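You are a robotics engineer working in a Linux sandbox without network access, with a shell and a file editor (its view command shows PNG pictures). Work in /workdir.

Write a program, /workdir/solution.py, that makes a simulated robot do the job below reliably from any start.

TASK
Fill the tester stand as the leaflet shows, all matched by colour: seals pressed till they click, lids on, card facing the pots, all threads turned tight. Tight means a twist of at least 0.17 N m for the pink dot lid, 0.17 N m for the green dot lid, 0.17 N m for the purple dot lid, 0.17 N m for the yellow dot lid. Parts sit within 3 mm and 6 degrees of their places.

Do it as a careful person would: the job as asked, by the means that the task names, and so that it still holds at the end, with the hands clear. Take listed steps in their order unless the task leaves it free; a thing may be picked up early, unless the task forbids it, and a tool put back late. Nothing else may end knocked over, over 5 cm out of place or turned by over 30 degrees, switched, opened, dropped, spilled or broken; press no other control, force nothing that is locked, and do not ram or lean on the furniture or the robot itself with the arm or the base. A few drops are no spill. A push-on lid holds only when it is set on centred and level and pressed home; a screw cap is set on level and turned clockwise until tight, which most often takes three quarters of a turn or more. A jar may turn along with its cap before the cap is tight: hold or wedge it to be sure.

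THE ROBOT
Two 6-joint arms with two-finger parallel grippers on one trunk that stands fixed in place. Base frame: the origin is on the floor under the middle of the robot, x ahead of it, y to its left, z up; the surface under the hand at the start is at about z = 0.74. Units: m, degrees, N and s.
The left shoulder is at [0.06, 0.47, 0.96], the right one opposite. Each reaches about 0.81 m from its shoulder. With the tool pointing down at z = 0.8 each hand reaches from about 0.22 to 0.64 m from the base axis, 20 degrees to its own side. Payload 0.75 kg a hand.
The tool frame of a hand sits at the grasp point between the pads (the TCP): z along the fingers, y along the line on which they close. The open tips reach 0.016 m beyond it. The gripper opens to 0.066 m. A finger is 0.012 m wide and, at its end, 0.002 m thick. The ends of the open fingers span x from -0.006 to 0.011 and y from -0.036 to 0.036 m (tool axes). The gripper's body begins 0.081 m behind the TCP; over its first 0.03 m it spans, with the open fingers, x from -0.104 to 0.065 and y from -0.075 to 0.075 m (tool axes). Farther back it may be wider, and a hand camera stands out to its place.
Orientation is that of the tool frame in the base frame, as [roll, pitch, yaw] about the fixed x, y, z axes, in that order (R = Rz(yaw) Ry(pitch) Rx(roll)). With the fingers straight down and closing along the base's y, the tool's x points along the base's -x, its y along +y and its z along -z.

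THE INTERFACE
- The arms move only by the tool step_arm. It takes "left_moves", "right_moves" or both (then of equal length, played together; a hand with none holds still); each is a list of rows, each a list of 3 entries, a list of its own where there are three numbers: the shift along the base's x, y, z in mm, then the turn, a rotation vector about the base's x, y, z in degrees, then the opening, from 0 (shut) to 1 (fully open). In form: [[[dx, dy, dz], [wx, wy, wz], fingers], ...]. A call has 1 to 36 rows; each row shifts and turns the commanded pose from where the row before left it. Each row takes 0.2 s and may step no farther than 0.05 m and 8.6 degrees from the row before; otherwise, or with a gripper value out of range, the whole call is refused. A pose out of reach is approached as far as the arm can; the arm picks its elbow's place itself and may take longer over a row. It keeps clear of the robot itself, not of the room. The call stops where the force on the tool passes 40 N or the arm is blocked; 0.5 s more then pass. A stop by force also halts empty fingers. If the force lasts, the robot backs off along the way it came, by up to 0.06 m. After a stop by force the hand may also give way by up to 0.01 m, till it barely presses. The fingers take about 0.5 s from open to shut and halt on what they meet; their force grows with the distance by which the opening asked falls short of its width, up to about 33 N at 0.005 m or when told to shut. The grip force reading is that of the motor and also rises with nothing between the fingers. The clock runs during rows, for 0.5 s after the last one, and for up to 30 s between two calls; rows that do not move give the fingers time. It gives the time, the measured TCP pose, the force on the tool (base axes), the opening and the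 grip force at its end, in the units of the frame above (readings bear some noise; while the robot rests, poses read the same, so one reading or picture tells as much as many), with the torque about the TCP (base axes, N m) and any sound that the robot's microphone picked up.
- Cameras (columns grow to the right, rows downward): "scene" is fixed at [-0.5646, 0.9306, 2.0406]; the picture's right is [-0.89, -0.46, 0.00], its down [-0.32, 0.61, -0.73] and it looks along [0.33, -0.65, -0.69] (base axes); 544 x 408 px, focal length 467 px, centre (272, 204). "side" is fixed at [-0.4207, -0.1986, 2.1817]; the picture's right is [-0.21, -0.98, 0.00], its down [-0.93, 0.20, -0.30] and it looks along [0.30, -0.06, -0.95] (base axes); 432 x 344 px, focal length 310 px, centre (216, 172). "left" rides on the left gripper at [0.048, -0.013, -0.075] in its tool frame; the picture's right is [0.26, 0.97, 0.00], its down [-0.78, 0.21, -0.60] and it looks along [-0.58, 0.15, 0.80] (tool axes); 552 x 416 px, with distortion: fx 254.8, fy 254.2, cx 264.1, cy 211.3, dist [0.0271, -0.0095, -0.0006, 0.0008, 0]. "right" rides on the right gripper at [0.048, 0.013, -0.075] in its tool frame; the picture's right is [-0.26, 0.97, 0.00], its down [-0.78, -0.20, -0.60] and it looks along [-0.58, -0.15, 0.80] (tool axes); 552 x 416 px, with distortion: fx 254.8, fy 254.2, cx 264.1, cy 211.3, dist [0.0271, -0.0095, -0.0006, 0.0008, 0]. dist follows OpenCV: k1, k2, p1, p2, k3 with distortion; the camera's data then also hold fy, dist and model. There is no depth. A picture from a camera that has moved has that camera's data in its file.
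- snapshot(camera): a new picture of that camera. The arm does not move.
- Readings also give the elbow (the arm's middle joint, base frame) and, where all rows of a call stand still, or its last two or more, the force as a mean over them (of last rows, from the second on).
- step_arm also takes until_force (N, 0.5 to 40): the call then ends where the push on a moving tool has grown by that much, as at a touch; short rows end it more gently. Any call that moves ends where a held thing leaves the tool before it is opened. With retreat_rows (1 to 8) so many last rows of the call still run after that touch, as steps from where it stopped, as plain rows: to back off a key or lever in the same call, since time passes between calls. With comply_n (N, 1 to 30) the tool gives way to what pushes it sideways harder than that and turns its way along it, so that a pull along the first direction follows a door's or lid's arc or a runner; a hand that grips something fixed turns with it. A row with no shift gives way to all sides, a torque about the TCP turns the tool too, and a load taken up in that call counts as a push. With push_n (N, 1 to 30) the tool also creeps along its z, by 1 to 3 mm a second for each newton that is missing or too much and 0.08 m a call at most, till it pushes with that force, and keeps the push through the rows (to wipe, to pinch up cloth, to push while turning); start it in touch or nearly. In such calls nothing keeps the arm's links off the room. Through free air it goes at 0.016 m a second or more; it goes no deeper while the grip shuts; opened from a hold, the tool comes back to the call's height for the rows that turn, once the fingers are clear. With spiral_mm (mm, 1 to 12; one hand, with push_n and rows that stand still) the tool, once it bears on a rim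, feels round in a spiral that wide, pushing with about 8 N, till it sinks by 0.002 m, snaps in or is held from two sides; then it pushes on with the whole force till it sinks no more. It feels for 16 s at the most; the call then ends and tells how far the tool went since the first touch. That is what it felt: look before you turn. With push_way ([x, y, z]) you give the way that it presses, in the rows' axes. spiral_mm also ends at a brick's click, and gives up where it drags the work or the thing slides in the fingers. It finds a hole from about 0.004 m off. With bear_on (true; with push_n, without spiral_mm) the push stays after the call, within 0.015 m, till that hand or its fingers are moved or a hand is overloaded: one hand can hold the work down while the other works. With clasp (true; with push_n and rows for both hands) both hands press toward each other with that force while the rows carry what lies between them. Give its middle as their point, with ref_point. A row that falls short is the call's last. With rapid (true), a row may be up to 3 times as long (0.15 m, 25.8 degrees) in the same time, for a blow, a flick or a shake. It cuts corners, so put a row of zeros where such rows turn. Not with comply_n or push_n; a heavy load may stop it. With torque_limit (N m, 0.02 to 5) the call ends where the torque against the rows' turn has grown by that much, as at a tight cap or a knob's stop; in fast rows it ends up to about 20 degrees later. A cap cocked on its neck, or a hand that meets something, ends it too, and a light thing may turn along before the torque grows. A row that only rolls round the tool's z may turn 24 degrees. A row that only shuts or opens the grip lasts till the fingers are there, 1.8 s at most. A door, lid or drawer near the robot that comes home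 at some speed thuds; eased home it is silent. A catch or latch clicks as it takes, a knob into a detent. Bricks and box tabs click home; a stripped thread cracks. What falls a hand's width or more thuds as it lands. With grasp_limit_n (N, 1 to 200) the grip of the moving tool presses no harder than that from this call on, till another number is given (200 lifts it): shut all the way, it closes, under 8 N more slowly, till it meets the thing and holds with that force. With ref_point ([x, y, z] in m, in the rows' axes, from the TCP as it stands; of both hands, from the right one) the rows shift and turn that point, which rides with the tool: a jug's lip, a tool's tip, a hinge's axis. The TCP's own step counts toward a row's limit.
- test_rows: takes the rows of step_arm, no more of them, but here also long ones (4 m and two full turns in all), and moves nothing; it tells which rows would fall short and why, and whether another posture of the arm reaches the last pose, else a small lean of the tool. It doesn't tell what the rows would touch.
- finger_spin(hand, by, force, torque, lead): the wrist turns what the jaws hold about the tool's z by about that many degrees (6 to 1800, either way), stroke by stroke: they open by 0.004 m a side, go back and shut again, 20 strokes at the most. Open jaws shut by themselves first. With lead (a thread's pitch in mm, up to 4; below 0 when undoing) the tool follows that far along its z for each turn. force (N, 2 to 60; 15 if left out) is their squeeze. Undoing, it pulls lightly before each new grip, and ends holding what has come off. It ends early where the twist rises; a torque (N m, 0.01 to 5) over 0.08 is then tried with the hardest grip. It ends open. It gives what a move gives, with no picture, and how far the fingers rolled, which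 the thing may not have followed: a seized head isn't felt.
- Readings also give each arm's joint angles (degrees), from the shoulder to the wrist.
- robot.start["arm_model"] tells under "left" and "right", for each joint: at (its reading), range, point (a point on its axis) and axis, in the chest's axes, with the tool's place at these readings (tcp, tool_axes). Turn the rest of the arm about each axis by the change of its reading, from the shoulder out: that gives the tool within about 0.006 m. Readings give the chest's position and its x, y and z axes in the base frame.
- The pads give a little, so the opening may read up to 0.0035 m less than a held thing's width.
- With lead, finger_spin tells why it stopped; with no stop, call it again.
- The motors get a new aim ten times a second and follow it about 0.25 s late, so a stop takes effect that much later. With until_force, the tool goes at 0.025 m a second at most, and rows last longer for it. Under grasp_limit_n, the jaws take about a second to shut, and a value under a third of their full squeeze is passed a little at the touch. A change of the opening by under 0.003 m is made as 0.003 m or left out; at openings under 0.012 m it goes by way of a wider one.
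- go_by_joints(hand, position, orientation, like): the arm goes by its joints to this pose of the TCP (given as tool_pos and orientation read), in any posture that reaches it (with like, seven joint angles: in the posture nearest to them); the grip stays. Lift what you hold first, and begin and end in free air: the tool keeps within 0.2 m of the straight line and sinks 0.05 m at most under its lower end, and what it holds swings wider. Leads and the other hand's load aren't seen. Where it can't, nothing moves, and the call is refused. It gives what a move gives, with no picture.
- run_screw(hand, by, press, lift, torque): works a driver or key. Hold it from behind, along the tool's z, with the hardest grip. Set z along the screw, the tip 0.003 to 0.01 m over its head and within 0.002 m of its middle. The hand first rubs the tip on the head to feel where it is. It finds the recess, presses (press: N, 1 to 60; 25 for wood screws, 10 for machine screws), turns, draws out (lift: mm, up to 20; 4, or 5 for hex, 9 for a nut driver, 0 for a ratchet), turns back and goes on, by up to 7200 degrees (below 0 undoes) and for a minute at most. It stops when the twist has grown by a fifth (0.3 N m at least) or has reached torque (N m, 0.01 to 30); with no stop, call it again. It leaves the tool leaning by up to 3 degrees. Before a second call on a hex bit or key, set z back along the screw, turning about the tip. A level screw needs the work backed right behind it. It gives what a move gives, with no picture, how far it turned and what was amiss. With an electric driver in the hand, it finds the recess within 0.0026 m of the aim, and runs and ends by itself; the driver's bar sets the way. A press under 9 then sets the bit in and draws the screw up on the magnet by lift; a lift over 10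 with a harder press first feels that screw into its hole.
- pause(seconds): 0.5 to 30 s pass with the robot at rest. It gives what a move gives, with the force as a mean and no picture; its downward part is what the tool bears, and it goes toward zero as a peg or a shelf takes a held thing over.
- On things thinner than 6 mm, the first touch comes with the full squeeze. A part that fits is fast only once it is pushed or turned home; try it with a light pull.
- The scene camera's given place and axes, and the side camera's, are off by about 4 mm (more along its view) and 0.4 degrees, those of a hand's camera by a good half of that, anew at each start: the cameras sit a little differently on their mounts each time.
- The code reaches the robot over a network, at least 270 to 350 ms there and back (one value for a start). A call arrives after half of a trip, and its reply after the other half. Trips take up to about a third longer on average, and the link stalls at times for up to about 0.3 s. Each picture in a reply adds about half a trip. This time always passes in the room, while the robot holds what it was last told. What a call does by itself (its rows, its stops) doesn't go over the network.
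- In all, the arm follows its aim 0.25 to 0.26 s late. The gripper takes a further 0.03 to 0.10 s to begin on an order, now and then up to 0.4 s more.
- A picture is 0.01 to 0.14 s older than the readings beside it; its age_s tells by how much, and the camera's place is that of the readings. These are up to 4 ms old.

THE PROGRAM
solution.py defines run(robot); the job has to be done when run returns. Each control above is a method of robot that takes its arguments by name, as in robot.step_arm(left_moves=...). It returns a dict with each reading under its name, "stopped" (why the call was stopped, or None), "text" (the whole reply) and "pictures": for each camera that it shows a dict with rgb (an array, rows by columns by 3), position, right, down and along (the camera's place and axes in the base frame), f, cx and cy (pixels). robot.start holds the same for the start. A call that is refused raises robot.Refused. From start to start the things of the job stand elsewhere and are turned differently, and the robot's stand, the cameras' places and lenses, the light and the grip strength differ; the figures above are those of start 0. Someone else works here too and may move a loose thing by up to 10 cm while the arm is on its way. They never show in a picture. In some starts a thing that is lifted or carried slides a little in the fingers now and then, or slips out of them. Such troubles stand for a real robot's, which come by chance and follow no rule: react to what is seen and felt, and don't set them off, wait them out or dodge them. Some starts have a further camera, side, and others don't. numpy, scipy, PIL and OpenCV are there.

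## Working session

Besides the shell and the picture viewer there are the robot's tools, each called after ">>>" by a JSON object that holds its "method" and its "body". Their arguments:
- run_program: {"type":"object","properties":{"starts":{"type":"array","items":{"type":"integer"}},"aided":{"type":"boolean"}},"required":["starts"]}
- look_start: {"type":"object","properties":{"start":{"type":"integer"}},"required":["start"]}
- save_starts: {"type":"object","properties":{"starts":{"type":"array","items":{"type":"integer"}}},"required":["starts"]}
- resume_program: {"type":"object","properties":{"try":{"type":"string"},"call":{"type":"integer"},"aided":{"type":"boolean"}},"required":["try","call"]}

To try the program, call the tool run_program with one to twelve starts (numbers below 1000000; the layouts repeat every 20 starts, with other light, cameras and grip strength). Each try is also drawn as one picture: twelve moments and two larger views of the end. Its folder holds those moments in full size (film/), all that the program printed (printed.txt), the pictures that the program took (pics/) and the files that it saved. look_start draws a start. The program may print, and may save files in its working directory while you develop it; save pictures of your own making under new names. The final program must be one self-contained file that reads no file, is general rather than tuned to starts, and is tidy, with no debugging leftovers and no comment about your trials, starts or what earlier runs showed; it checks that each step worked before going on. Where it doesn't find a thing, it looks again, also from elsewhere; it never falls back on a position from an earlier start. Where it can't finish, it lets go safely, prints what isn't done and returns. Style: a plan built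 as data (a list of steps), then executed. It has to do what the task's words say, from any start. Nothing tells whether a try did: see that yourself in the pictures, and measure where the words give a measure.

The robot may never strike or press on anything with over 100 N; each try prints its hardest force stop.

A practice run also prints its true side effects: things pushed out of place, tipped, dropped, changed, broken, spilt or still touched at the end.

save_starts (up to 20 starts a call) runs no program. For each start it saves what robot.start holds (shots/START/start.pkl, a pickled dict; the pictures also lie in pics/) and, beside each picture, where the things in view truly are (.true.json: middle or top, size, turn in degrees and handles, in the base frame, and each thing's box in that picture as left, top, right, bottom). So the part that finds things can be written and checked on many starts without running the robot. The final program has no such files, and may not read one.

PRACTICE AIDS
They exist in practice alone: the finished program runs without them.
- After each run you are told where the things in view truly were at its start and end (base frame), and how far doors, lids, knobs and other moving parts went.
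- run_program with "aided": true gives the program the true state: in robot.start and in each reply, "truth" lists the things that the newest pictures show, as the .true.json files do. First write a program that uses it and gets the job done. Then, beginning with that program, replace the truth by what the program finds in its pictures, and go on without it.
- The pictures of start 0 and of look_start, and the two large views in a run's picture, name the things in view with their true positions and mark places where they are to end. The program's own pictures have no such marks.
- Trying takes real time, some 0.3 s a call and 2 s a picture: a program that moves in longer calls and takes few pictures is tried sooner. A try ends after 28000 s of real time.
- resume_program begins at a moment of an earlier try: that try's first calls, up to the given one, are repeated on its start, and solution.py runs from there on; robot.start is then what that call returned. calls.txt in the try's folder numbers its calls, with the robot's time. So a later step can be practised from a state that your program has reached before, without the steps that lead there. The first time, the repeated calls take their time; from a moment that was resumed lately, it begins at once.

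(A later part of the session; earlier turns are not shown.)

>>> {"method": "run_program", "body": {"starts": [102,105,106,107,109,110,111,112,113,114,115,116], "aided": true}}

```text
start 102: the program ran to its end; ended at 214 s after 125 calls; force stops 0; side effects: none; picture: runs/034_start102/film.png
truly, at the start (base frame, m): tester stand middle [0.453, -0.019, 0.754], turned -17.0 degrees; pink pot middle [0.44, 0.351, 0.765], turned -87.0 degrees; green pot middle [0.356, 0.346, 0.765], turned -87.0 degrees; purple pot middle [0.445, 0.267, 0.765], turned -87.0 degrees; yellow pot middle [0.361, 0.262, 0.765], turned -87.0 degrees; header card middle [0.515, 0.313, 0.794], turned -87.0 degrees; pink seal middle [0.535, -0.188, 0.752], turned 90.0 degrees; pink dot lid middle [0.397, -0.272, 0.756], turned 90.0 degrees; green seal middle [0.328, -0.188, 0.752], turned 90.0 degrees; green dot lid middle [0.535, -0.272, 0.756], turned 90.0 degrees; purple seal middle [0.466, -0.188, 0.752], turned 90.0 degrees; purple dot lid middle [0.328, -0.272, 0.756], turned 90.0 degrees; yellow seal middle [0.397, -0.188, 0.752], turned 90.0 degrees; yellow dot lid middle [0.466, -0.272, 0.756], turned 90.0 degrees; lid tray middle [0.432, -0.23, 0.745], turned -90.0 degrees; pot tray middle [0.426, 0.308, 0.75], turned -87.0 degrees
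truly, at the end (base frame, m): tester stand middle [0.289, 0.034, 0.754], turned -90.0 degrees; pink pot middle [0.399, 0.242, 0.768], turned -115.0 degrees; green pot middle [0.356, 0.346, 0.765], turned -87.0 degrees; purple pot middle [0.446, 0.267, 0.765], turned -86.0 degrees; yellow pot middle [0.342, 0.248, 0.765], turned -85.0 degrees; header card middle [0.515, 0.313, 0.794], turned -87.0 degrees; pink seal middle [0.535, -0.188, 0.752], turned 90.0 degrees; pink dot lid middle [0.397, -0.272, 0.756], turned 90.0 degrees; green seal middle [0.328, -0.188, 0.752], turned 90.0 degrees; green dot lid middle [0.535, -0.272, 0.756], turned 90.0 degrees; purple seal middle [0.466, -0.188, 0.752], turned 90.0 degrees; purple dot lid middle [0.328, -0.272, 0.756], turned 90.0 degrees; yellow seal middle [0.397, -0.188, 0.752], turned 90.0 degrees; yellow dot lid middle [0.466, -0.272, 0.756], turned 90.0 degrees; pot tray middle [0.426, 0.308, 0.75], turned -87.0 degrees; lid tray middle [0.432, -0.23, 0.745], turned -90.0 degrees
truly, parts that move: microwave door turns from 0 (shut) to 100 (open) degrees: 0 at the start, 0 to 0 on the way, 0 at the end
NOT DONE ('set_on', 'pot', 'pink')
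125 cac[-279,179,-8] t3

start 105: the program ran to its end; ended at 705 s after 410 calls; force stops 0; side effects: none; picture: runs/034_start105/film.png
truly, at the start (base frame, m): tester stand middle [0.504, 0.085, 0.754], turned -159.0 degrees; pink pot middle [0.486, 0.349, 0.765], turned -90.0 degrees; green pot middle [0.402, 0.348, 0.765], turned -90.0 degrees; purple pot middle [0.486, 0.265, 0.765], turned -90.0 degrees; yellow pot middle [0.402, 0.264, 0.765], turned -90.0 degrees; header card middle [0.559, 0.307, 0.794], turned -90.0 degrees; pink seal middle [0.582, -0.178, 0.752], turned 91.0 degrees; pink dot lid middle [0.446, -0.264, 0.756], turned 91.0 degrees; green seal middle [0.375, -0.181, 0.752], turned 91.0 degrees; green dot lid middle [0.584, -0.262, 0.756], turned 91.0 degrees; purple seal middle [0.513, -0.179, 0.752], turned 91.0 degrees; purple dot lid middle [0.377, -0.265, 0.756], turned 91.0 degrees; yellow seal middle [0.444, -0.18, 0.752], turned 91.0 degrees; yellow dot lid middle [0.515, -0.263, 0.756], turned 91.0 degrees; lid tray middle [0.479, -0.221, 0.745], turned -89.0 degrees; pot tray middle [0.47, 0.307, 0.75], turned -90.0 degrees
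truly, at the end (base frame, m): tester stand middle [0.34, 0.053, 0.754], turned -88.0 degrees; pink pot middle [0.329, 0.163, 0.773], turned -13.0 degrees; green pot middle [0.328, 0.088, 0.778], turned -26.0 degrees; purple pot middle [0.332, 0.018, 0.773], turned -29.0 degrees; yellow pot middle [0.335, -0.059, 0.773], turned 157.0 degrees; header card middle [0.559, 0.307, 0.794], turned -90.0 degrees; pink seal middle [0.586, -0.181, 0.752], turned 90.0 degrees; pink dot lid middle [0.446, -0.264, 0.756], turned 91.0 degrees; green seal middle [0.375, -0.181, 0.752], turned 91.0 degrees; green dot lid middle [0.584, -0.262, 0.756], turned 91.0 degrees; purple seal middle [0.513, -0.179, 0.752], turned 91.0 degrees; purple dot lid middle [0.377, -0.265, 0.756], turned 91.0 degrees; yellow seal middle [0.444, -0.18, 0.752], turned 91.0 degrees; yellow dot lid middle [0.515, -0.263, 0.756], turned 91.0 degrees; pot tray middle [0.47, 0.307, 0.75], turned -90.0 degrees; microwave door middle [0.056, -0.686, 1.04], turned to 0.0 degrees (shut 0.0, open 100.0)
truly, parts that move: microwave door turns from 0 (shut) to 100 (open) degrees: 0 at the start, 0 to 0 on the way, 0 at the end
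NOT DONE ('set_on', 'seal', 'pink')
410 pip[1,0,0] t0 grp[2,-3,5] t108 pup[-2,-2,0] t180 yep[1,-2,0] t0 cac[-246,181,-8] t4

start 106: the program ran to its end; ended at 478 s after 281 calls; force stops 0; side effects: none; picture: runs/034_start106/film.png
truly, at the start (base frame, m): tester stand middle [0.446, 0.054, 0.754], turned -180.0 degrees; pink pot middle [0.438, 0.367, 0.765], turned -90.0 degrees; green pot middle [0.354, 0.367, 0.765], turned -90.0 degrees; purple pot middle [0.438, 0.283, 0.765], turned -90.0 degrees; yellow pot middle [0.354, 0.283, 0.765], turned -90.0 degrees; header card middle [0.511, 0.325, 0.794], turned -90.0 degrees; pink seal middle [0.525, -0.161, 0.752], turned 107.0 degrees; pink dot lid middle [0.418, -0.282, 0.756], turned 107.0 degrees; green seal middle [0.327, -0.222, 0.752], turned 107.0 degrees; green dot lid middle [0.55, -0.241, 0.756], turned 107.0 degrees; purple seal middle [0.459, -0.181, 0.752], turned 107.0 degrees; purple dot lid middle [0.352, -0.302, 0.756], turned 107.0 degrees; yellow seal middle [0.393, -0.202, 0.752], turned 107.0 degrees; yellow dot lid middle [0.484, -0.261, 0.756], turned 107.0 degrees; lid tray middle [0.438, -0.232, 0.745], turned -73.0 degrees; pot tray middle [0.422, 0.325, 0.75], turned -90.0 degrees
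truly, at the end (base frame, m): tester stand middle [0.305, -0.002, 0.754], turned -91.0 degrees; pink pot middle [0.3, 0.109, 0.773], turned 51.0 degrees; green pot middle [0.299, 0.036, 0.773], turned -10.0 degrees; purple pot middle [0.37, 0.173, 0.764], turned -94.0 degrees; yellow pot middle [0.372, 0.251, 0.768], turned -91.0 degrees; header card middle [0.511, 0.325, 0.794], turned -90.0 degrees; pink seal middle [0.527, -0.166, 0.752], turned 108.0 degrees; pink dot lid middle [0.423, -0.289, 0.756], turned 108.0 degrees; green seal middle [0.331, -0.231, 0.752], turned 108.0 degrees; green dot lid middle [0.554, -0.246, 0.756], turned 108.0 degrees; purple seal middle [0.462, -0.188, 0.752], turned 108.0 degrees; purple dot lid middle [0.357, -0.311, 0.756], turned 108.0 degrees; yellow seal middle [0.396, -0.21, 0.752], turned 108.0 degrees; yellow dot lid middle [0.488, -0.268, 0.756], turned 108.0 degrees; pot tray middle [0.422, 0.325, 0.75], turned -90.0 degrees; lid tray middle [0.442, -0.239, 0.745], turned -72.0 degrees
truly, parts that move: microwave door turns from 0 (shut) to 100 (open) degrees: 0 at the start, 0 to 0 on the way, 0 at the end
NOT DONE ('set_on', 'pot', 'purple')
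281 pip[0,0,0] t0 grp[-1,1,0] t0 cac[-331,153,-8] t4

start 107: the program ran to its end; ended at 1022 s after 654 calls; force stops 0; side effects: none; picture: runs/034_start107/film.png
truly, at the start (base frame, m): tester stand middle [0.515, -0.027, 0.754], turned 180.0 degrees; pink pot middle [0.487, 0.262, 0.765], turned -90.0 degrees; green pot middle [0.403, 0.261, 0.765], turned -90.0 degrees; purple pot middle [0.487, 0.178, 0.765], turned -90.0 degrees; yellow pot middle [0.403, 0.177, 0.765], turned -90.0 degrees; header card middle [0.561, 0.22, 0.794], turned -90.0 degrees; pink seal middle [0.586, -0.265, 0.752], turned 91.0 degrees; pink dot lid middle [0.451, -0.352, 0.756], turned 91.0 degrees; green seal middle [0.38, -0.27, 0.752], turned 91.0 degrees; green dot lid middle [0.588, -0.349, 0.756], turned 91.0 degrees; purple seal middle [0.518, -0.267, 0.752], turned 91.0 degrees; purple dot lid middle [0.382, -0.354, 0.756], turned 91.0 degrees; yellow seal middle [0.449, -0.268, 0.752], turned 91.0 degrees; yellow dot lid middle [0.522, -0.333, 0.756], turned -96.0 degrees; lid tray middle [0.484, -0.309, 0.745], turned -89.0 degrees; pot tray middle [0.471, 0.22, 0.75], turned -90.0 degrees
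truly, at the end (base frame, m): tester stand middle [0.347, -0.044, 0.754], turned -88.0 degrees; pink pot middle [0.451, 0.218, 0.765], turned -82.0 degrees; green pot middle [0.403, 0.261, 0.765], turned -90.0 degrees; purple pot middle [0.487, 0.178, 0.765], turned -90.0 degrees; yellow pot middle [0.403, 0.177, 0.765], turned -90.0 degrees; header card middle [0.561, 0.22, 0.794], turned -90.0 degrees; pink seal middle [0.586, -0.265, 0.752], turned 91.0 degrees; pink dot lid middle [0.451, -0.352, 0.756], turned 91.0 degrees; green seal middle [0.38, -0.27, 0.752], turned 91.0 degrees; green dot lid middle [0.588, -0.349, 0.756], turned 91.0 degrees; purple seal middle [0.518, -0.267, 0.752], turned 91.0 degrees; purple dot lid middle [0.382, -0.354, 0.756], turned 91.0 degrees; yellow seal middle [0.449, -0.268, 0.752], turned 91.0 degrees; yellow dot lid middle [0.522, -0.333, 0.756], turned -96.0 degrees; lid tray middle [0.484, -0.309, 0.745], turned -89.0 degrees; pot tray middle [0.471, 0.22, 0.75], turned -90.0 degrees
NOT DONE ('set_on', 'pot', 'pink')
654 cac[-256,176,-8] t3

start 109: the program ran to its end; ended at 832 s after 517 calls; force stops 0; side effects: none; picture: runs/034_start109/film.png
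truly, at the start (base frame, m): tester stand middle [0.54, -0.005, 0.754], turned -89.0 degrees; pink pot middle [0.501, 0.324, 0.765], turned 75.0 degrees; green pot middle [0.404, 0.317, 0.765], turned -90.0 degrees; purple pot middle [0.499, 0.243, 0.765], turned -40.0 degrees; yellow pot middle [0.404, 0.233, 0.765], turned -90.0 degrees; header card middle [0.561, 0.275, 0.794], turned -90.0 degrees; pink seal middle [0.583, -0.241, 0.752], turned 90.0 degrees; pink dot lid middle [0.445, -0.325, 0.756], turned 90.0 degrees; green seal middle [0.376, -0.242, 0.752], turned 90.0 degrees; green dot lid middle [0.583, -0.325, 0.756], turned 90.0 degrees; purple seal middle [0.514, -0.241, 0.752], turned 90.0 degrees; purple dot lid middle [0.376, -0.326, 0.756], turned 90.0 degrees; yellow seal middle [0.443, -0.221, 0.752], turned -149.0 degrees; yellow dot lid middle [0.514, -0.325, 0.756], turned 90.0 degrees; lid tray middle [0.479, -0.283, 0.745], turned -90.0 degrees; pot tray middle [0.472, 0.275, 0.75], turned -90.0 degrees
truly, at the end (base frame, m): tester stand middle [0.34, 0.0, 0.754], turned -90.0 degrees; pink pot middle [0.33, 0.111, 0.773], turned 154.0 degrees; green pot middle [0.331, 0.036, 0.773], turned -55.0 degrees; purple pot middle [0.333, -0.037, 0.773], turned -63.0 degrees; yellow pot middle [0.333, -0.111, 0.773], turned -168.0 degrees; header card middle [0.561, 0.272, 0.794], turned -90.0 degrees; pink seal middle [0.33, 0.111, 0.796], turned -108.0 degrees; pink dot lid middle [0.446, -0.325, 0.756], turned 90.0 degrees; green seal middle [0.376, -0.241, 0.752], turned 90.0 degrees; green dot lid middle [0.584, -0.324, 0.756], turned 90.0 degrees; purple seal middle [0.449, -0.04, 0.748], turned 113.0 degrees; purple dot lid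 middle [0.377, -0.325, 0.756], turned 90.0 degrees; yellow seal middle [0.444, -0.221, 0.752], turned -149.0 degrees; yellow dot lid middle [0.515, -0.324, 0.756], turned 90.0 degrees; lid tray middle [0.48, -0.283, 0.745], turned -90.0 degrees; pot tray middle [0.472, 0.275, 0.75], turned -90.0 degrees
truly, parts that move: microwave door turns from 0 (shut) to 100 (open) degrees: 0 at the start, 0 to 0 on the way, 0 at the end
NOT DONE ('set_on', 'seal', 'purple')
517 pip[0,-3,0] t0 grp[1,-2,0] t0 pup[0,0,0] t0 yep[0,0,0] t0 pis[0,-3,36] t0 cac[-272,174,-8] t5

start 110: the program ran to its end; ended at 272 s after 161 calls; force stops 0; side effects: none; picture: runs/034_start110/film.png
truly, at the start (base frame, m): tester stand middle [0.427, 0.032, 0.754], turned -169.0 degrees; pink pot middle [0.384, 0.362, 0.765], turned -88.0 degrees; green pot middle [0.3, 0.359, 0.765], turned -88.0 degrees; purple pot middle [0.394, 0.289, 0.765], turned 165.0 degrees; yellow pot middle [0.303, 0.275, 0.765], turned -88.0 degrees; header card middle [0.459, 0.322, 0.794], turned -88.0 degrees; pink seal middle [0.485, -0.188, 0.752], turned 90.0 degrees; pink dot lid middle [0.347, -0.272, 0.756], turned 90.0 degrees; green seal middle [0.278, -0.188, 0.752], turned 90.0 degrees; green dot lid middle [0.485, -0.272, 0.756], turned 90.0 degrees; purple seal middle [0.416, -0.188, 0.752], turned 90.0 degrees; purple dot lid middle [0.278, -0.272, 0.756], turned 90.0 degrees; yellow seal middle [0.347, -0.188, 0.752], turned 90.0 degrees; yellow dot lid middle [0.416, -0.272, 0.756], turned 90.0 degrees; lid tray middle [0.382, -0.23, 0.745], turned -90.0 degrees; pot tray middle [0.369, 0.319, 0.75], turned -88.0 degrees
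truly, at the end (base frame, m): tester stand middle [0.243, 0.022, 0.754], turned -92.0 degrees; pink pot middle [0.26, 0.204, 0.768], turned -31.0 degrees; green pot middle [0.3, 0.359, 0.765], turned -88.0 degrees; purple pot middle [0.407, 0.284, 0.765], turned 168.0 degrees; yellow pot middle [0.28, 0.26, 0.765], turned -88.0 degrees; header card middle [0.459, 0.322, 0.794], turned -88.0 degrees; pink seal middle [0.485, -0.188, 0.752], turned 90.0 degrees; pink dot lid middle [0.347, -0.272, 0.756], turned 90.0 degrees; green seal middle [0.278, -0.188, 0.752], turned 90.0 degrees; green dot lid middle [0.485, -0.272, 0.756], turned 90.0 degrees; purple seal middle [0.416, -0.188, 0.752], turned 90.0 degrees; purple dot lid middle [0.278, -0.272, 0.756], turned 90.0 degrees; yellow seal middle [0.347, -0.188, 0.752], turned 90.0 degrees; yellow dot lid middle [0.416, -0.272, 0.756], turned 90.0 degrees; pot tray middle [0.369, 0.319, 0.75], turned -88.0 degrees; lid tray middle [0.382, -0.23, 0.745], turned -90.0 degrees
NOT DONE ('set_on', 'pot', 'pink')
161 cac[-307,158,-8] t3

start 111: the program ran to its end; ended at 343 s after 186 calls; force stops 0; side effects: none; picture: runs/034_start111/film.png
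truly, at the start (base frame, m): tester stand middle [0.422, -0.087, 0.754], turned -172.0 degrees; pink pot middle [0.39, 0.246, 0.765], turned -96.0 degrees; green pot middle [0.307, 0.255, 0.765], turned -96.0 degrees; purple pot middle [0.381, 0.163, 0.765], turned -96.0 degrees; yellow pot middle [0.298, 0.172, 0.765], turned -96.0 degrees; header card middle [0.459, 0.197, 0.794], turned -96.0 degrees; pink seal middle [0.483, -0.3, 0.752], turned 92.0 degrees; pink dot lid middle [0.347, -0.388, 0.756], turned 92.0 degrees; green seal middle [0.276, -0.306, 0.752], turned 92.0 degrees; green dot lid middle [0.485, -0.384, 0.756], turned 92.0 degrees; purple seal middle [0.414, -0.302, 0.752], turned 92.0 degrees; purple dot lid middle [0.278, -0.39, 0.756], turned 92.0 degrees; yellow seal middle [0.345, -0.304, 0.752], turned 92.0 degrees; yellow dot lid middle [0.416, -0.386, 0.756], turned 92.0 degrees; lid tray middle [0.381, -0.345, 0.745], turned -88.0 degrees; pot tray middle [0.37, 0.206, 0.75], turned -96.0 degrees
truly, at the end (base frame, m): tester stand middle [0.242, -0.045, 0.754], turned -91.0 degrees; pink pot middle [0.235, 0.065, 0.773], turned -70.0 degrees; green pot middle [0.307, 0.255, 0.765], turned -96.0 degrees; purple pot middle [0.381, 0.163, 0.765], turned -96.0 degrees; yellow pot middle [0.298, 0.172, 0.765], turned -96.0 degrees; header card middle [0.459, 0.196, 0.794], turned -96.0 degrees; pink seal middle [0.483, -0.3, 0.752], turned 92.0 degrees; pink dot lid middle [0.347, -0.388, 0.756], turned 92.0 degrees; green seal middle [0.276, -0.306, 0.752], turned 92.0 degrees; green dot lid middle [0.485, -0.384, 0.756], turned 92.0 degrees; purple seal middle [0.414, -0.302, 0.752], turned 92.0 degrees; purple dot lid middle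 [0.278, -0.39, 0.756], turned 92.0 degrees; yellow seal middle [0.345, -0.304, 0.752], turned 92.0 degrees; yellow dot lid middle [0.416, -0.386, 0.756], turned 92.0 degrees; lid tray middle [0.381, -0.345, 0.745], turned -88.0 degrees; pot tray middle [0.37, 0.206, 0.75], turned -96.0 degrees
NOT DONE ('set_on', 'pot', 'pink')
186 cac[-245,166,-8] t3

start 112: the program ran to its end; ended at 534 s after 315 calls; force stops 0; side effects: mint pot on the floor; picture: runs/034_start112/film.png
truly, at the start (base frame, m): tester stand middle [0.557, -0.021, 0.754], turned -90.0 degrees; pink pot middle [0.536, 0.307, 0.765], turned -91.0 degrees; green pot middle [0.452, 0.308, 0.765], turned -91.0 degrees; purple pot middle [0.553, 0.225, 0.765], turned 133.0 degrees; yellow pot middle [0.45, 0.224, 0.765], turned -91.0 degrees; header card middle [0.608, 0.263, 0.794], turned -91.0 degrees; pink seal middle [0.638, -0.265, 0.752], turned 86.0 degrees; pink dot lid middle [0.494, -0.338, 0.756], turned 86.0 degrees; green seal middle [0.431, -0.249, 0.752], turned 86.0 degrees; green dot lid middle [0.631, -0.349, 0.756], turned 86.0 degrees; purple seal middle [0.569, -0.26, 0.752], turned 86.0 degrees; purple dot lid middle [0.425, -0.333, 0.756], turned 86.0 degrees; yellow seal middle [0.5, -0.255, 0.752], turned 86.0 degrees; yellow dot lid middle [0.563, -0.344, 0.756], turned 86.0 degrees; lid tray middle [0.531, -0.299, 0.745], turned -94.0 degrees; pot tray middle [0.519, 0.265, 0.75], turned -91.0 degrees
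truly, at the end (base frame, m): tester stand middle [0.395, 0.005, 0.754], turned -88.0 degrees; pink pot middle [0.384, 0.115, 0.773], turned -22.0 degrees; green pot middle [0.265, -0.039, 0.024], turned -123.0 degrees; purple pot middle [0.553, 0.225, 0.765], turned 133.0 degrees; yellow pot middle [0.45, 0.224, 0.765], turned -91.0 degrees; header card middle [0.608, 0.263, 0.794], turned -91.0 degrees; pink seal middle [0.638, -0.265, 0.752], turned 86.0 degrees; pink dot lid middle [0.494, -0.338, 0.756], turned 86.0 degrees; green seal middle [0.431, -0.249, 0.752], turned 86.0 degrees; green dot lid middle [0.631, -0.349, 0.756], turned 86.0 degrees; purple seal middle [0.569, -0.26, 0.752], turned 86.0 degrees; purple dot lid middle [0.425, -0.333, 0.756], turned 86.0 degrees; yellow seal middle [0.5, -0.255, 0.752], turned 86.0 degrees; yellow dot lid middle [0.563, -0.344, 0.756], turned 86.0 degrees; lid tray middle [0.531, -0.299, 0.745], turned -94.0 degrees; microwave door middle [0.106, -0.736, 1.04], turned to 0.0 degrees (shut 0.0, open 100.0)
truly, parts that move: microwave door turns from 0 (shut) to 100 (open) degrees: 0 at the start, 0 to 0 on the way, 0 at the end
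NOT DONE ('set_on', 'pot', 'green')
315 pip[1,0,0] t0 cac[-250,175,-8] t3

start 113: the program ran to its end; ended at 1080 s after 622 calls; force stops 1, the hardest at 40 N; side effects: none; picture: runs/034_start113/film.png
truly, at the start (base frame, m): tester stand middle [0.495, 0.036, 0.754], turned 157.0 degrees; pink pot middle [0.482, 0.347, 0.765], turned -90.0 degrees; green pot middle [0.398, 0.347, 0.765], turned -90.0 degrees; purple pot middle [0.482, 0.263, 0.765], turned -90.0 degrees; yellow pot middle [0.398, 0.263, 0.765], turned -90.0 degrees; header card middle [0.555, 0.306, 0.794], turned -90.0 degrees; pink seal middle [0.587, -0.182, 0.752], turned 88.0 degrees; pink dot lid middle [0.447, -0.261, 0.756], turned 88.0 degrees; green seal middle [0.38, -0.175, 0.752], turned 88.0 degrees; green dot lid middle [0.584, -0.266, 0.756], turned 88.0 degrees; purple seal middle [0.52, -0.194, 0.752], turned -55.0 degrees; purple dot lid middle [0.378, -0.259, 0.756], turned 88.0 degrees; yellow seal middle [0.449, -0.177, 0.752], turned 88.0 degrees; yellow dot lid middle [0.516, -0.263, 0.756], turned 88.0 degrees; lid tray middle [0.482, -0.22, 0.745], turned -92.0 degrees; pot tray middle [0.466, 0.305, 0.75], turned -90.0 degrees
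truly, at the end (base frame, m): tester stand middle [0.329, 0.024, 0.754], turned -89.0 degrees; pink pot middle [0.319, 0.135, 0.773], turned -1.0 degrees; green pot middle [0.321, 0.061, 0.773], turned -161.0 degrees; purple pot middle [0.344, -0.041, 0.781], turned 71.0 degrees; yellow pot middle [0.322, -0.088, 0.773], turned 129.0 degrees; header card middle [0.555, 0.306, 0.794], turned -90.0 degrees; pink seal middle [0.319, 0.135, 0.796], turned 158.0 degrees; pink dot lid middle [0.45, -0.268, 0.756], turned 90.0 degrees; green seal middle [0.381, -0.184, 0.752], turned 90.0 degrees; green dot lid middle [0.588, -0.268, 0.756], turned 90.0 degrees; purple seal middle [0.344, -0.041, 0.804], turned -63.0 degrees; purple dot lid middle [0.381, -0.268, 0.756], turned 90.0 degrees; yellow seal middle [0.45, -0.184, 0.752], turned 90.0 degrees; yellow dot lid middle [0.519, -0.268, 0.756], turned 90.0 degrees; pot tray middle [0.466, 0.305, 0.75], turned -90.0 degrees; microwave door middle [0.056, -0.686, 1.04], turned to 0.0 degrees (shut 0.0, open 100.0)
truly, parts that move: microwave door turns from 0 (shut) to 100 (open) degrees: 0 at the start, 0 to 0 on the way, 0 at the end
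NOT DONE ('set_on', 'seal', 'purple')
622 pip[0,-1,0] t0 grp[0,0,0] t0 pup[28,21,8] t0 yep[1,-2,0] t0 pis[0,-1,36] t0 cac[-278,184,-8] t4

start 114: the program ran to its end; ended at 376 s after 226 calls; force stops 4, the hardest at 42 N; side effects: none; picture: runs/034_start114/film.png
truly, at the start (base frame, m): tester stand middle [0.52, -0.049, 0.754], turned -9.0 degrees; pink pot middle [0.488, 0.345, 0.765], turned -91.0 degrees; green pot middle [0.404, 0.347, 0.765], turned -91.0 degrees; purple pot middle [0.486, 0.261, 0.765], turned -91.0 degrees; yellow pot middle [0.402, 0.263, 0.765], turned -91.0 degrees; header card middle [0.56, 0.301, 0.794], turned -91.0 degrees; pink seal middle [0.584, -0.197, 0.752], turned 90.0 degrees; pink dot lid middle [0.447, -0.282, 0.756], turned 90.0 degrees; green seal middle [0.377, -0.199, 0.752], turned 90.0 degrees; green dot lid middle [0.585, -0.281, 0.756], turned 90.0 degrees; purple seal middle [0.515, -0.198, 0.752], turned 90.0 degrees; purple dot lid middle [0.378, -0.283, 0.756], turned 90.0 degrees; yellow seal middle [0.457, -0.205, 0.752], turned 7.0 degrees; yellow dot lid middle [0.516, -0.282, 0.756], turned 90.0 degrees; lid tray middle [0.481, -0.24, 0.745], turned -90.0 degrees; pot tray middle [0.471, 0.303, 0.75], turned -91.0 degrees
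truly, at the end (base frame, m): tester stand middle [0.342, 0.019, 0.754], turned -91.0 degrees; pink pot middle [0.337, 0.131, 0.773], turned -15.0 degrees; green pot middle [0.303, 0.311, 0.764], turned 15.0 degrees; purple pot middle [0.486, 0.261, 0.765], turned -91.0 degrees; yellow pot middle [0.402, 0.262, 0.765], turned -91.0 degrees; header card middle [0.56, 0.301, 0.794], turned -91.0 degrees; pink seal middle [0.584, -0.197, 0.752], turned 90.0 degrees; pink dot lid middle [0.447, -0.282, 0.756], turned 90.0 degrees; green seal middle [0.377, -0.199, 0.752], turned 90.0 degrees; green dot lid middle [0.585, -0.281, 0.756], turned 90.0 degrees; purple seal middle [0.515, -0.198, 0.752], turned 90.0 degrees; purple dot lid middle [0.378, -0.283, 0.756], turned 90.0 degrees; yellow seal middle [0.457, -0.205, 0.752], turned 7.0 degrees; yellow dot lid middle [0.516, -0.282, 0.756], turned 90.0 degrees; pot tray middle [0.471, 0.303, 0.75], turned -91.0 degrees; microwave door middle [0.056, -0.686, 1.04], turned to 0.0 degrees (shut 0.0, open 100.0)
truly, parts that move: microwave door turns from 0 (shut) to 100 (open) degrees: 0 at the start, 0 to 0 on the way, 0 at the end
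NOT DONE ('set_on', 'pot', 'green')
226 pip[-1,0,0] t0 cac[-286,166,-8] t3

start 115: the program ran to its end; ended at 231 s after 122 calls; force stops 0; side effects: none; picture: runs/034_start115/film.png
truly, at the start (base frame, m): tester stand middle [0.508, 0.06, 0.754], turned -175.0 degrees; pink pot middle [0.488, 0.362, 0.765], turned -94.0 degrees; green pot middle [0.404, 0.368, 0.765], turned -94.0 degrees; purple pot middle [0.482, 0.278, 0.765], turned -94.0 degrees; yellow pot middle [0.398, 0.284, 0.765], turned -94.0 degrees; header card middle [0.558, 0.315, 0.794], turned -94.0 degrees; pink seal middle [0.585, -0.188, 0.752], turned 90.0 degrees; pink dot lid middle [0.448, -0.272, 0.756], turned 90.0 degrees; green seal middle [0.378, -0.188, 0.752], turned 90.0 degrees; green dot lid middle [0.585, -0.272, 0.756], turned 90.0 degrees; purple seal middle [0.521, -0.175, 0.752], turned -175.0 degrees; purple dot lid middle [0.379, -0.272, 0.756], turned 90.0 degrees; yellow seal middle [0.447, -0.188, 0.752], turned 90.0 degrees; yellow dot lid middle [0.517, -0.272, 0.756], turned 90.0 degrees; lid tray middle [0.482, -0.23, 0.745], turned -90.0 degrees; pot tray middle [0.469, 0.321, 0.75], turned -94.0 degrees
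truly, at the end (base frame, m): tester stand middle [0.355, 0.021, 0.754], turned -88.0 degrees; pink pot middle [0.444, 0.264, 0.774], turned -156.0 degrees; green pot middle [0.406, 0.372, 0.765], turned -95.0 degrees; purple pot middle [0.493, 0.283, 0.765], turned -91.0 degrees; yellow pot middle [0.393, 0.289, 0.765], turned -98.0 degrees; header card middle [0.558, 0.318, 0.794], turned -95.0 degrees; pink seal middle [0.586, -0.191, 0.752], turned 91.0 degrees; pink dot lid middle [0.45, -0.277, 0.756], turned 91.0 degrees; green seal middle [0.379, -0.195, 0.752], turned 91.0 degrees; green dot lid middle [0.588, -0.275, 0.756], turned 91.0 degrees; purple seal middle [0.521, -0.179, 0.752], turned -174.0 degrees; purple dot lid middle [0.381, -0.279, 0.756], turned 91.0 degrees; yellow seal middle [0.448, -0.193, 0.752], turned 91.0 degrees; yellow dot lid middle [0.519, -0.276, 0.756], turned 91.0 degrees; pot tray middle [0.47, 0.325, 0.75], turned -95.0 degrees; microwave door middle [0.056, -0.686, 1.04], turned to 0.0 degrees (shut 0.0, open 100.0)
truly, parts that move: microwave door turns from 0 (shut) to 100 (open) degrees: 0 at the start, 0 to 0 on the way, 0 at the end
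NOT DONE ('set_on', 'pot', 'pink')
122 cac[-290,166,-8] t6

start 116: the program ran to its end; ended at 225 s after 129 calls; force stops 4, the hardest at 59 N; side effects: none; picture: runs/034_start116/film.png
truly, at the start (base frame, m): tester stand middle [0.47, 0.044, 0.754], turned -93.0 degrees; pink pot middle [0.46, 0.365, 0.765], turned 166.0 degrees; green pot middle [0.354, 0.367, 0.765], turned -90.0 degrees; purple pot middle [0.438, 0.283, 0.765], turned -90.0 degrees; yellow pot middle [0.354, 0.283, 0.765], turned -90.0 degrees; header card middle [0.511, 0.325, 0.794], turned -90.0 degrees; pink seal middle [0.535, -0.188, 0.752], turned 90.0 degrees; pink dot lid middle [0.398, -0.272, 0.756], turned 90.0 degrees; green seal middle [0.328, -0.188, 0.752], turned 90.0 degrees; green dot lid middle [0.535, -0.272, 0.756], turned 90.0 degrees; purple seal middle [0.473, -0.182, 0.752], turned 99.0 degrees; purple dot lid middle [0.329, -0.272, 0.756], turned 90.0 degrees; yellow seal middle [0.397, -0.188, 0.752], turned 90.0 degrees; yellow dot lid middle [0.467, -0.272, 0.756], turned 90.0 degrees; lid tray middle [0.432, -0.23, 0.745], turned -90.0 degrees; pot tray middle [0.422, 0.325, 0.75], turned -90.0 degrees
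truly, at the end (base frame, m): tester stand middle [0.302, 0.043, 0.754], turned -84.0 degrees; pink pot middle [0.262, 0.174, 0.784], turned 97.0 degrees; green pot middle [0.354, 0.367, 0.765], turned -90.0 degrees; purple pot middle [0.438, 0.283, 0.765], turned -90.0 degrees; yellow pot middle [0.354, 0.283, 0.765], turned -90.0 degrees; header card middle [0.511, 0.325, 0.794], turned -90.0 degrees; pink seal middle [0.535, -0.188, 0.752], turned 90.0 degrees; pink dot lid middle [0.398, -0.272, 0.756], turned 90.0 degrees; green seal middle [0.328, -0.188, 0.752], turned 90.0 degrees; green dot lid middle [0.535, -0.272, 0.756], turned 90.0 degrees; purple seal middle [0.473, -0.182, 0.752], turned 99.0 degrees; purple dot lid middle [0.329, -0.272, 0.756], turned 90.0 degrees; yellow seal middle [0.397, -0.188, 0.752], turned 90.0 degrees; yellow dot lid middle [0.467, -0.272, 0.756], turned 90.0 degrees; pot tray middle [0.422, 0.325, 0.75], turned -90.0 degrees; lid tray middle [0.432, -0.23, 0.745], turned -90.0 degrees
truly, parts that move: microwave door turns from 0 (shut) to 100 (open) degrees: 0 at the start, 0 to 0 on the way, 0 at the end
NOT DONE ('set_on', 'pot', 'pink')
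129 cac[-259,190,-8] t3
```

```bash
cd /workdir/runs; for s in 102 110 111 115 116; do echo "#### $s"; grep -E "=====|DROP|astray|grasp|set_upright|TROUBLE|sits|>>" 034_start$s/trace.txt | cut -c1-170 | awk 'NR>2' | head -42; done
```

```text
#### 102
[63 102s] ===== 2 set_on pot pink
[63 102s]   grasp pink pot left hand tilt 0 tau 0 est c[442.5,358.3,766.1] t0 true c[440.0,351.0,765.0] t0
[77 124s] DROP pink pot 2 7 est c[442.5,349.1,844.0] t0 true c[407.0,298.0,765.0] t0
[77 124s] TROUBLE the left hand was stopped: injected drop
[81 129s] ===== 2 set_on pot pink
[83 131s]   astray pink pot True est c[417.2,301.2,761.9] t2 true c[407.0,298.0,765.0] t0
[85 136s]   astray pink pot True est c[407.5,297.5,766.5] t0 true c[407.0,298.0,765.0] t0
[85 136s]   grasp pink pot left hand tilt 0 tau 0 est c[407.5,297.5,766.5] t0 true c[407.0,298.0,765.0] t0
[87 141s]   astray pink pot True est c[407.7,295.8,765.6] t0 true c[407.0,298.0,765.0] t0
[96 156s] DROP pink pot 2 5 est c[409.0,296.7,844.5] t0 true c[399.0,242.0,768.0] t90
[96 156s] TROUBLE the left hand was stopped: injected drop
[100 161s] ===== 2 set_on pot pink
[102 163s]   astray pink pot True est c[407.1,241.3,774.4] t75 true c[399.0,242.0,768.0] t90
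[104 169s]   astray pink pot True est c[402.2,239.5,766.1] t88 true c[399.0,242.0,768.0] t90
[104 169s]   grasp pink pot left hand tilt 47 tau 42 est c[402.2,239.5,766.1] t88 true c[399.0,242.0,768.0] t90
[104 169s] TROUBLE the pink pot is not where it was
[106 176s] ===== 2 set_on pot pink
[108 178s]   astray pink pot True est c[410.2,242.7,760.9] t91 true c[399.0,242.0,768.0] t90
[110 181s]   astray pink pot True est c[401.4,239.5,765.6] t88 true c[399.0,242.0,768.0] t90
[110 181s]   grasp pink pot left hand tilt 47 tau 42 est c[401.4,239.5,765.6] t88 true c[399.0,242.0,768.0] t90
[110 181s] TROUBLE the pink pot is not where it was
[112 187s] ===== 2 set_on pot pink
[114 189s]   astray pink pot True est c[408.4,243.2,763.4] t85 true c[399.0,242.0,768.0] t90
[116 193s]   astray pink pot True est c[401.8,238.7,765.0] t90 true c[399.0,242.0,768.0] t90
[116 193s]   grasp pink pot left hand tilt 46 tau 45 est c[401.8,238.7,765.0] t90 true c[399.0,242.0,768.0] t90
[116 193s] TROUBLE the pink pot is not where it was
[118 200s] ===== 2 set_on pot pink
[120 202s]   astray pink pot True est c[409.4,243.4,763.5] t86 true c[399.0,242.0,768.0] t90
[122 206s]   astray pink pot True est c[401.6,239.6,765.2] t90 true c[399.0,242.0,768.0] t90
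[122 206s]   grasp pink pot left hand tilt 46 tau 45 est c[401.6,239.6,765.2] t90 true c[399.0,242.0,768.0] t90
[122 206s] TROUBLE the pink pot is not where it was
#### 110
[35 49s] TROUBLE the stand is not where it was
[38 55s] ===== 1 bring_stand
[41 58s] TROUBLE the stand is not where it was
[44 64s] ===== 1 bring_stand
[63 103s] ===== 2 set_on pot pink
[63 103s]   grasp pink pot left hand tilt 0 tau 0 est c[384.5,360.1,765.0] t0 true c[384.0,362.0,765.0] t0
[78 129s] DROP pink pot 2 7 est c[389.8,359.0,847.5] t0 true c[350.0,309.0,765.0] t0
[78 129s] TROUBLE the left hand was stopped: injected drop
[82 134s] ===== 2 set_on pot pink
[84 136s]   astray pink pot True est c[353.4,308.2,762.7] t2 true c[350.0,309.0,765.0] t0
[86 140s]   astray pink pot True est c[350.5,309.3,765.8] t0 true c[350.0,309.0,765.0] t0
[86 140s]   grasp pink pot left hand tilt 0 tau 0 est c[350.5,309.3,765.8] t0 true c[350.0,309.0,765.0] t0
[88 144s]   astray pink pot True est c[349.5,308.2,765.2] t0 true c[350.0,309.0,765.0] t0
[97 158s] DROP pink pot 5 6 est c[349.1,308.0,846.2] t0 true c[261.0,204.0,768.0] t74
[97 158s] TROUBLE the left hand was stopped: injected drop
[101 163s] ===== 2 set_on pot pink
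[103 166s]   astray pink pot True est c[261.7,202.1,769.3] t75 true c[261.0,204.0,768.0] t74
[105 171s]   astray pink pot True est c[261.0,201.4,767.6] t74 true c[261.0,204.0,768.0] t74
[105 171s]   grasp pink pot left hand tilt 30 tau 45 est c[261.0,201.4,767.6] t74 true c[261.0,204.0,768.0] t74
[107 178s]   astray pink pot True est c[263.5,203.2,769.2] t74 true c[261.0,204.0,768.0] t74
[118 196s]   >> left hand out of reach, approached as far as the arm can: row 3 (row 3: the arm would meet the robot's body; short by 0.007 m and 0.0 degrees)
[119 197s]   >> left hand out of reach, approached as far as the arm can: row 1 (row 1: the arm would meet the robot's body; short by 0.011 m and 1.0 degrees)
[124 204s] TROUBLE the stand is not where it was
[124 204s] ===== 2 set_on pot pink
[128 212s]   >> left hand out of reach, approached as far as the arm can: row 3 (row 3: the arm would meet the robot's body; short by 0.005 m and 0.0 degrees)
[129 213s]   >> left hand out of reach, approached as far as the arm can: row 1 (row 1: the arm would meet the robot's body; short by 0.012 m and 1.0 degrees)
[134 220s] TROUBLE the stand is not where it was
[134 220s] ===== 2 set_on pot pink
[138 228s]   >> left hand out of reach, approached as far as the arm can: row 3 (row 3: the arm would meet the robot's body; short by 0.012 m and 1.0 degrees)
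[139 230s]   >> left hand out of reach, approached as far as the arm can: row 1 (row 1: the arm would meet the robot's body; short by 0.012 m and 1.0 degrees)
[144 237s] TROUBLE the stand is not where it was
[144 237s] ===== 2 set_on pot pink
[148 245s]   >> left hand out of reach, approached as far as the arm can: row 3 (row 3: the arm would meet the robot's body; short by 0.01 m and 1.0 degrees)
[149 246s]   >> left hand out of reach, approached as far as the arm can: row 1 (row 1: the arm would meet the robot's body; short by 0.008 m and 0.0 degrees)
[154 253s] TROUBLE the stand is not where it was
#### 111
[67 112s] ===== 2 set_on pot pink
[67 112s]   grasp pink pot left hand tilt 0 tau 0 est c[390.1,242.1,764.5] t0 true c[390.0,246.0,765.0] t0
[80 135s] DROP pink pot 0 2 est c[231.4,66.7,844.0] t0 true c[235.0,65.0,773.0] t0
[80 135s] TROUBLE the left hand was stopped: injected drop
[84 140s] ===== 2 set_on pot pink
[86 143s]   astray pink pot True est c[235.2,63.3,776.7] t8 true c[235.0,65.0,773.0] t0
[88 147s]   astray pink pot True est c[234.8,64.0,775.0] t9 true c[235.0,65.0,773.0] t0
[88 147s]   grasp pink pot right hand tilt 9 tau 0 est c[234.8,64.0,775.0] t9 true c[235.0,65.0,773.0] t0
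[95 163s]   astray pink pot True est c[229.7,75.8,774.6] t10 true c[235.0,65.0,773.0] t0
[97 166s]   astray pink pot True est c[228.6,75.2,774.5] t1 true c[235.0,65.0,773.0] t0
[98 169s]   >> right hand out of reach, approached as far as the arm can: row 2 (row 2: the arm would meet the robot's body; short by 0.009 m and 0.0 degrees)
[99 170s]   >> right hand out of reach, approached as far as the arm can: row 1 (row 1: the arm would meet the robot's body; short by 0.014 m and 1.0 degrees)
[100 171s]   >> right hand out of reach, approached as far as the arm can: row 1 (row 1: the arm would meet the robot's body; short by 0.007 m and 1.0 degrees)
[101 173s] TROUBLE the fingers closed on the wrong width
[105 179s] ===== 2 set_on pot pink
[109 187s]   astray pink pot True est c[234.4,66.0,778.3] t6 true c[235.0,65.0,773.0] t0
[111 191s]   astray pink pot True est c[235.0,63.5,774.2] t9 true c[235.0,65.0,773.0] t0
[111 191s]   grasp pink pot right hand tilt 9 tau 0 est c[235.0,63.5,774.2] t9 true c[235.0,65.0,773.0] t0
[115 203s]   astray pink pot True est c[228.6,75.1,774.5] t2 true c[235.0,65.0,773.0] t0
[117 206s]   astray pink pot True est c[228.4,75.5,774.3] t1 true c[235.0,65.0,773.0] t0
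[118 210s]   >> right hand out of reach, approached as far as the arm can: row 2 (row 2: the arm would meet the robot's body; short by 0.008 m and 0.0 degrees)
[119 211s]   >> right hand out of reach, approached as far as the arm can: row 1 (row 1: the arm would meet the robot's body; short by 0.017 m and 1.0 degrees)
[121 214s] TROUBLE the fingers closed on the wrong width
[125 220s] ===== 2 set_on pot pink
[129 227s]   astray pink pot True est c[235.8,65.6,778.3] t6 true c[235.0,65.0,773.0] t0
[131 232s]   astray pink pot True est c[234.7,63.5,774.5] t9 true c[235.0,65.0,773.0] t0
[131 232s]   grasp pink pot right hand tilt 9 tau 0 est c[234.7,63.5,774.5] t9 true c[235.0,65.0,773.0] t0
[136 246s]   astray pink pot True est c[228.0,75.5,774.5] t1 true c[235.0,65.0,773.0] t0
[137 249s]   >> right hand out of reach, approached as far as the arm can: row 2 (row 2: the arm would meet the robot's body; short by 0.007 m and 0.0 degrees)
[138 249s]   astray pink pot True est c[228.0,75.5,774.0] t1 true c[235.0,65.0,773.0] t0
[139 252s]   >> right hand out of reach, approached as far as the arm can: row 1 (row 1: the arm would meet the robot's body; short by 0.018 m and 1.0 degrees)
[140 253s]   >> right hand out of reach, approached as far as the arm can: row 1 (row 1: the arm would meet the robot's body; short by 0.012 m and 1.0 degrees)
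[142 256s] TROUBLE the fingers closed on the wrong width
[146 261s] ===== 2 set_on pot pink
[149 268s]   astray pink pot True est c[234.8,65.8,778.3] t6 true c[235.0,65.0,773.0] t0
[151 272s]   astray pink pot True est c[235.0,63.2,775.2] t10 true c[235.0,65.0,773.0] t0
[151 272s]   grasp pink pot right hand tilt 10 tau 0 est c[235.0,63.2,775.2] t10 true c[235.0,65.0,773.0] t0
[155 284s]   astray pink pot True est c[229.5,75.9,775.2] t6 true c[235.0,65.0,773.0] t0
[157 287s]   astray pink pot True est c[229.3,74.2,773.7] t1 true c[235.0,65.0,773.0] t0
[158 290s]   >> right hand out of reach, approached as far as the arm can: row 1 (row 1: the arm would meet the robot's body; short by 0.012 m and 1.0 degrees)
[159 291s]   >> right hand out of reach, approached as far as the arm can: row 1 (row 1: the arm would meet the robot's body; short by 0.019 m and 1.0 degrees)
[161 294s] TROUBLE the fingers closed on the wrong width
#### 115
[59 101s] ===== 2 set_on pot pink
[59 101s]   grasp pink pot left hand tilt 0 tau 0 est c[488.2,360.2,765.1] t0 true c[488.0,362.0,765.0] t0
[71 122s] DROP pink pot 3 7 est c[489.0,360.0,845.4] t0 true c[437.0,258.0,768.0] t90
[71 122s] TROUBLE the left hand was stopped: injected drop
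[75 128s] ===== 2 set_on pot pink
[77 130s]   astray pink pot True est c[445.0,256.7,756.3] t93 true c[437.0,258.0,768.0] t90
[79 136s]   astray pink pot True est c[438.8,254.7,762.8] t91 true c[437.0,258.0,768.0] t90
[79 136s]   grasp pink pot left hand tilt 31 tau 80 est c[438.8,254.7,762.8] t91 true c[437.0,258.0,768.0] t90
[82 144s]   astray pink pot True est c[435.6,250.7,764.9] t89 true c[437.0,258.0,768.0] t90
[91 161s] DROP pink pot 4 18 est c[432.8,261.0,845.6] t91 true c[444.0,264.0,774.0] t62
[91 161s] TROUBLE the left hand was stopped: injected drop
[95 166s] ===== 2 set_on pot pink
[97 167s]   astray pink pot True est c[448.0,263.6,768.4] t75 true c[444.0,264.0,774.0] t62
[99 174s]   astray pink pot True est c[443.6,261.6,770.0] t65 true c[444.0,264.0,774.0] t62
[99 174s]   grasp pink pot left hand tilt 41 tau 29 est c[443.6,261.6,770.0] t65 true c[444.0,264.0,774.0] t62
[99 174s] TROUBLE the pink pot is not where it was
[101 182s] ===== 2 set_on pot pink
[103 183s]   astray pink pot True est c[452.6,261.7,758.3] t64 true c[444.0,264.0,774.0] t62
[105 189s]   astray pink pot True est c[444.8,260.5,767.4] t62 true c[444.0,264.0,774.0] t62
[105 189s]   grasp pink pot left hand tilt 45 tau 23 est c[444.8,260.5,767.4] t62 true c[444.0,264.0,774.0] t62
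[105 189s] TROUBLE the pink pot is not where it was
[108 196s] ===== 2 set_on pot pink
[110 198s]   astray pink pot True est c[449.2,263.6,767.8] t61 true c[444.0,264.0,774.0] t62
[112 205s]   astray pink pot True est c[444.0,261.1,769.2] t64 true c[444.0,264.0,774.0] t62
[112 205s]   grasp pink pot left hand tilt 44 tau 26 est c[444.0,261.1,769.2] t64 true c[444.0,264.0,774.0] t62
[112 205s] TROUBLE the pink pot is not where it was
[114 213s] ===== 2 set_on pot pink
[116 214s]   astray pink pot True est c[452.3,262.3,759.7] t63 true c[444.0,264.0,774.0] t62
[118 220s]   astray pink pot True est c[444.6,260.1,768.3] t62 true c[444.0,264.0,774.0] t62
[118 220s]   grasp pink pot left hand tilt 45 tau 23 est c[444.6,260.1,768.3] t62 true c[444.0,264.0,774.0] t62
[118 220s] TROUBLE the pink pot is not where it was
#### 116
[47 74s] ===== 2 set_on pot pink
[47 74s]   grasp pink pot left hand tilt 0 tau 0 est c[469.6,358.3,766.9] t0 true c[460.0,365.0,765.0] t0
[61 98s] DROP pink pot 6 7 est c[461.1,360.4,845.3] t0 true c[261.0,174.0,784.0] t90
[61 98s] TROUBLE the left hand was stopped: injected drop
[65 103s] ===== 2 set_on pot pink
[67 105s]   astray pink pot True est c[266.5,163.9,777.3] t97 true c[261.0,174.0,784.0] t90
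[69 111s]   astray pink pot True est c[259.1,166.0,782.2] t90 true c[261.0,174.0,784.0] t90
[69 111s]   grasp pink pot left hand tilt 51 tau 39 est c[259.1,166.0,782.2] t90 true c[261.0,174.0,784.0] t90
[71 121s]   >> left hand out of reach, approached as far as the arm can: row 1 (row 1: the arm would meet the robot's body; short by 0.01 m and 1.0 degrees)
[73 123s]   >> left hand out of reach, approached as far as the arm can: row 1 (row 1: the arm would meet the robot's body; short by 0.015 m and 1.0 degrees)
[74 123s]   astray pink pot True est c[237.3,142.6,783.4] t86 true c[261.0,174.0,784.0] t90
[74 123s] TROUBLE the pink pot is not where it was
[78 130s] ===== 2 set_on pot pink
[80 135s]   astray pink pot True est c[267.0,163.7,780.2] t86 true c[261.0,174.0,784.0] t90
[82 140s]   astray pink pot True est c[258.3,167.0,782.3] t90 true c[261.0,174.0,784.0] t90
[82 140s]   grasp pink pot left hand tilt 51 tau 38 est c[258.3,167.0,782.3] t90 true c[261.0,174.0,784.0] t90
[84 149s]   >> left hand out of reach, approached as far as the arm can: row 1 (row 1: the arm would meet the robot's body; short by 0.013 m and 1.0 degrees)
[86 151s]   >> left hand out of reach, approached as far as the arm can: row 1 (row 1: the arm would meet the robot's body; short by 0.013 m and 0.0 degrees)
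[87 151s]   astray pink pot True est c[234.2,143.6,781.3] t82 true c[261.0,174.0,784.0] t90
[87 151s] TROUBLE the pink pot is not where it was
[90 159s] ===== 2 set_on pot pink
[92 163s]   astray pink pot True est c[263.9,170.0,798.8] t61 true c[261.0,174.0,784.0] t90
[94 169s]   astray pink pot True est c[259.5,165.2,783.2] t90 true c[261.0,174.0,784.0] t90
[94 169s]   grasp pink pot left hand tilt 51 tau 38 est c[259.5,165.2,783.2] t90 true c[261.0,174.0,784.0] t90
[97 179s]   astray pink pot True est c[251.8,179.7,769.4] t93 true c[261.0,174.0,784.0] t90
[99 182s]   astray pink pot True est c[251.1,179.9,769.4] t92 true c[261.0,174.0,784.0] t90
[110 199s]   >> stopped in row 5 (left hand): the force on the tool passed its limit at 59 N (the readings are from after the stop); the commanded pose is now the measure
[110 199s] TROUBLE the left hand was stopped in row 5 (left hand): the force on the tool passed its limit at 59 N (the readings are from after the stop); the commanded po
[111 200s] ===== 2 set_on pot pink
[114 204s]   >> stopped in row 4 (left hand): the force on the tool passed its limit at 45 N (the readings are from after the stop); the commanded pose is now the measure
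[114 204s] TROUBLE the left hand was stopped in row 4 (left hand): the force on the tool passed its limit at 45 N (the readings are from after the stop); the commanded po
[115 205s] ===== 2 set_on pot pink
[120 210s]   >> stopped in row 3 (left hand): the force on the tool passed its limit at 49 N (the readings are from after the stop); the commanded pose is now the measure
[120 210s] TROUBLE the left hand was stopped in row 3 (left hand): the force on the tool passed its limit at 49 N (the readings are from after the stop); the commanded po
[124 217s]   >> stopped in row 4 (left hand): the force on the tool passed its limit at 40 N (the readings are from after the stop); the commanded pose is now the measure
```

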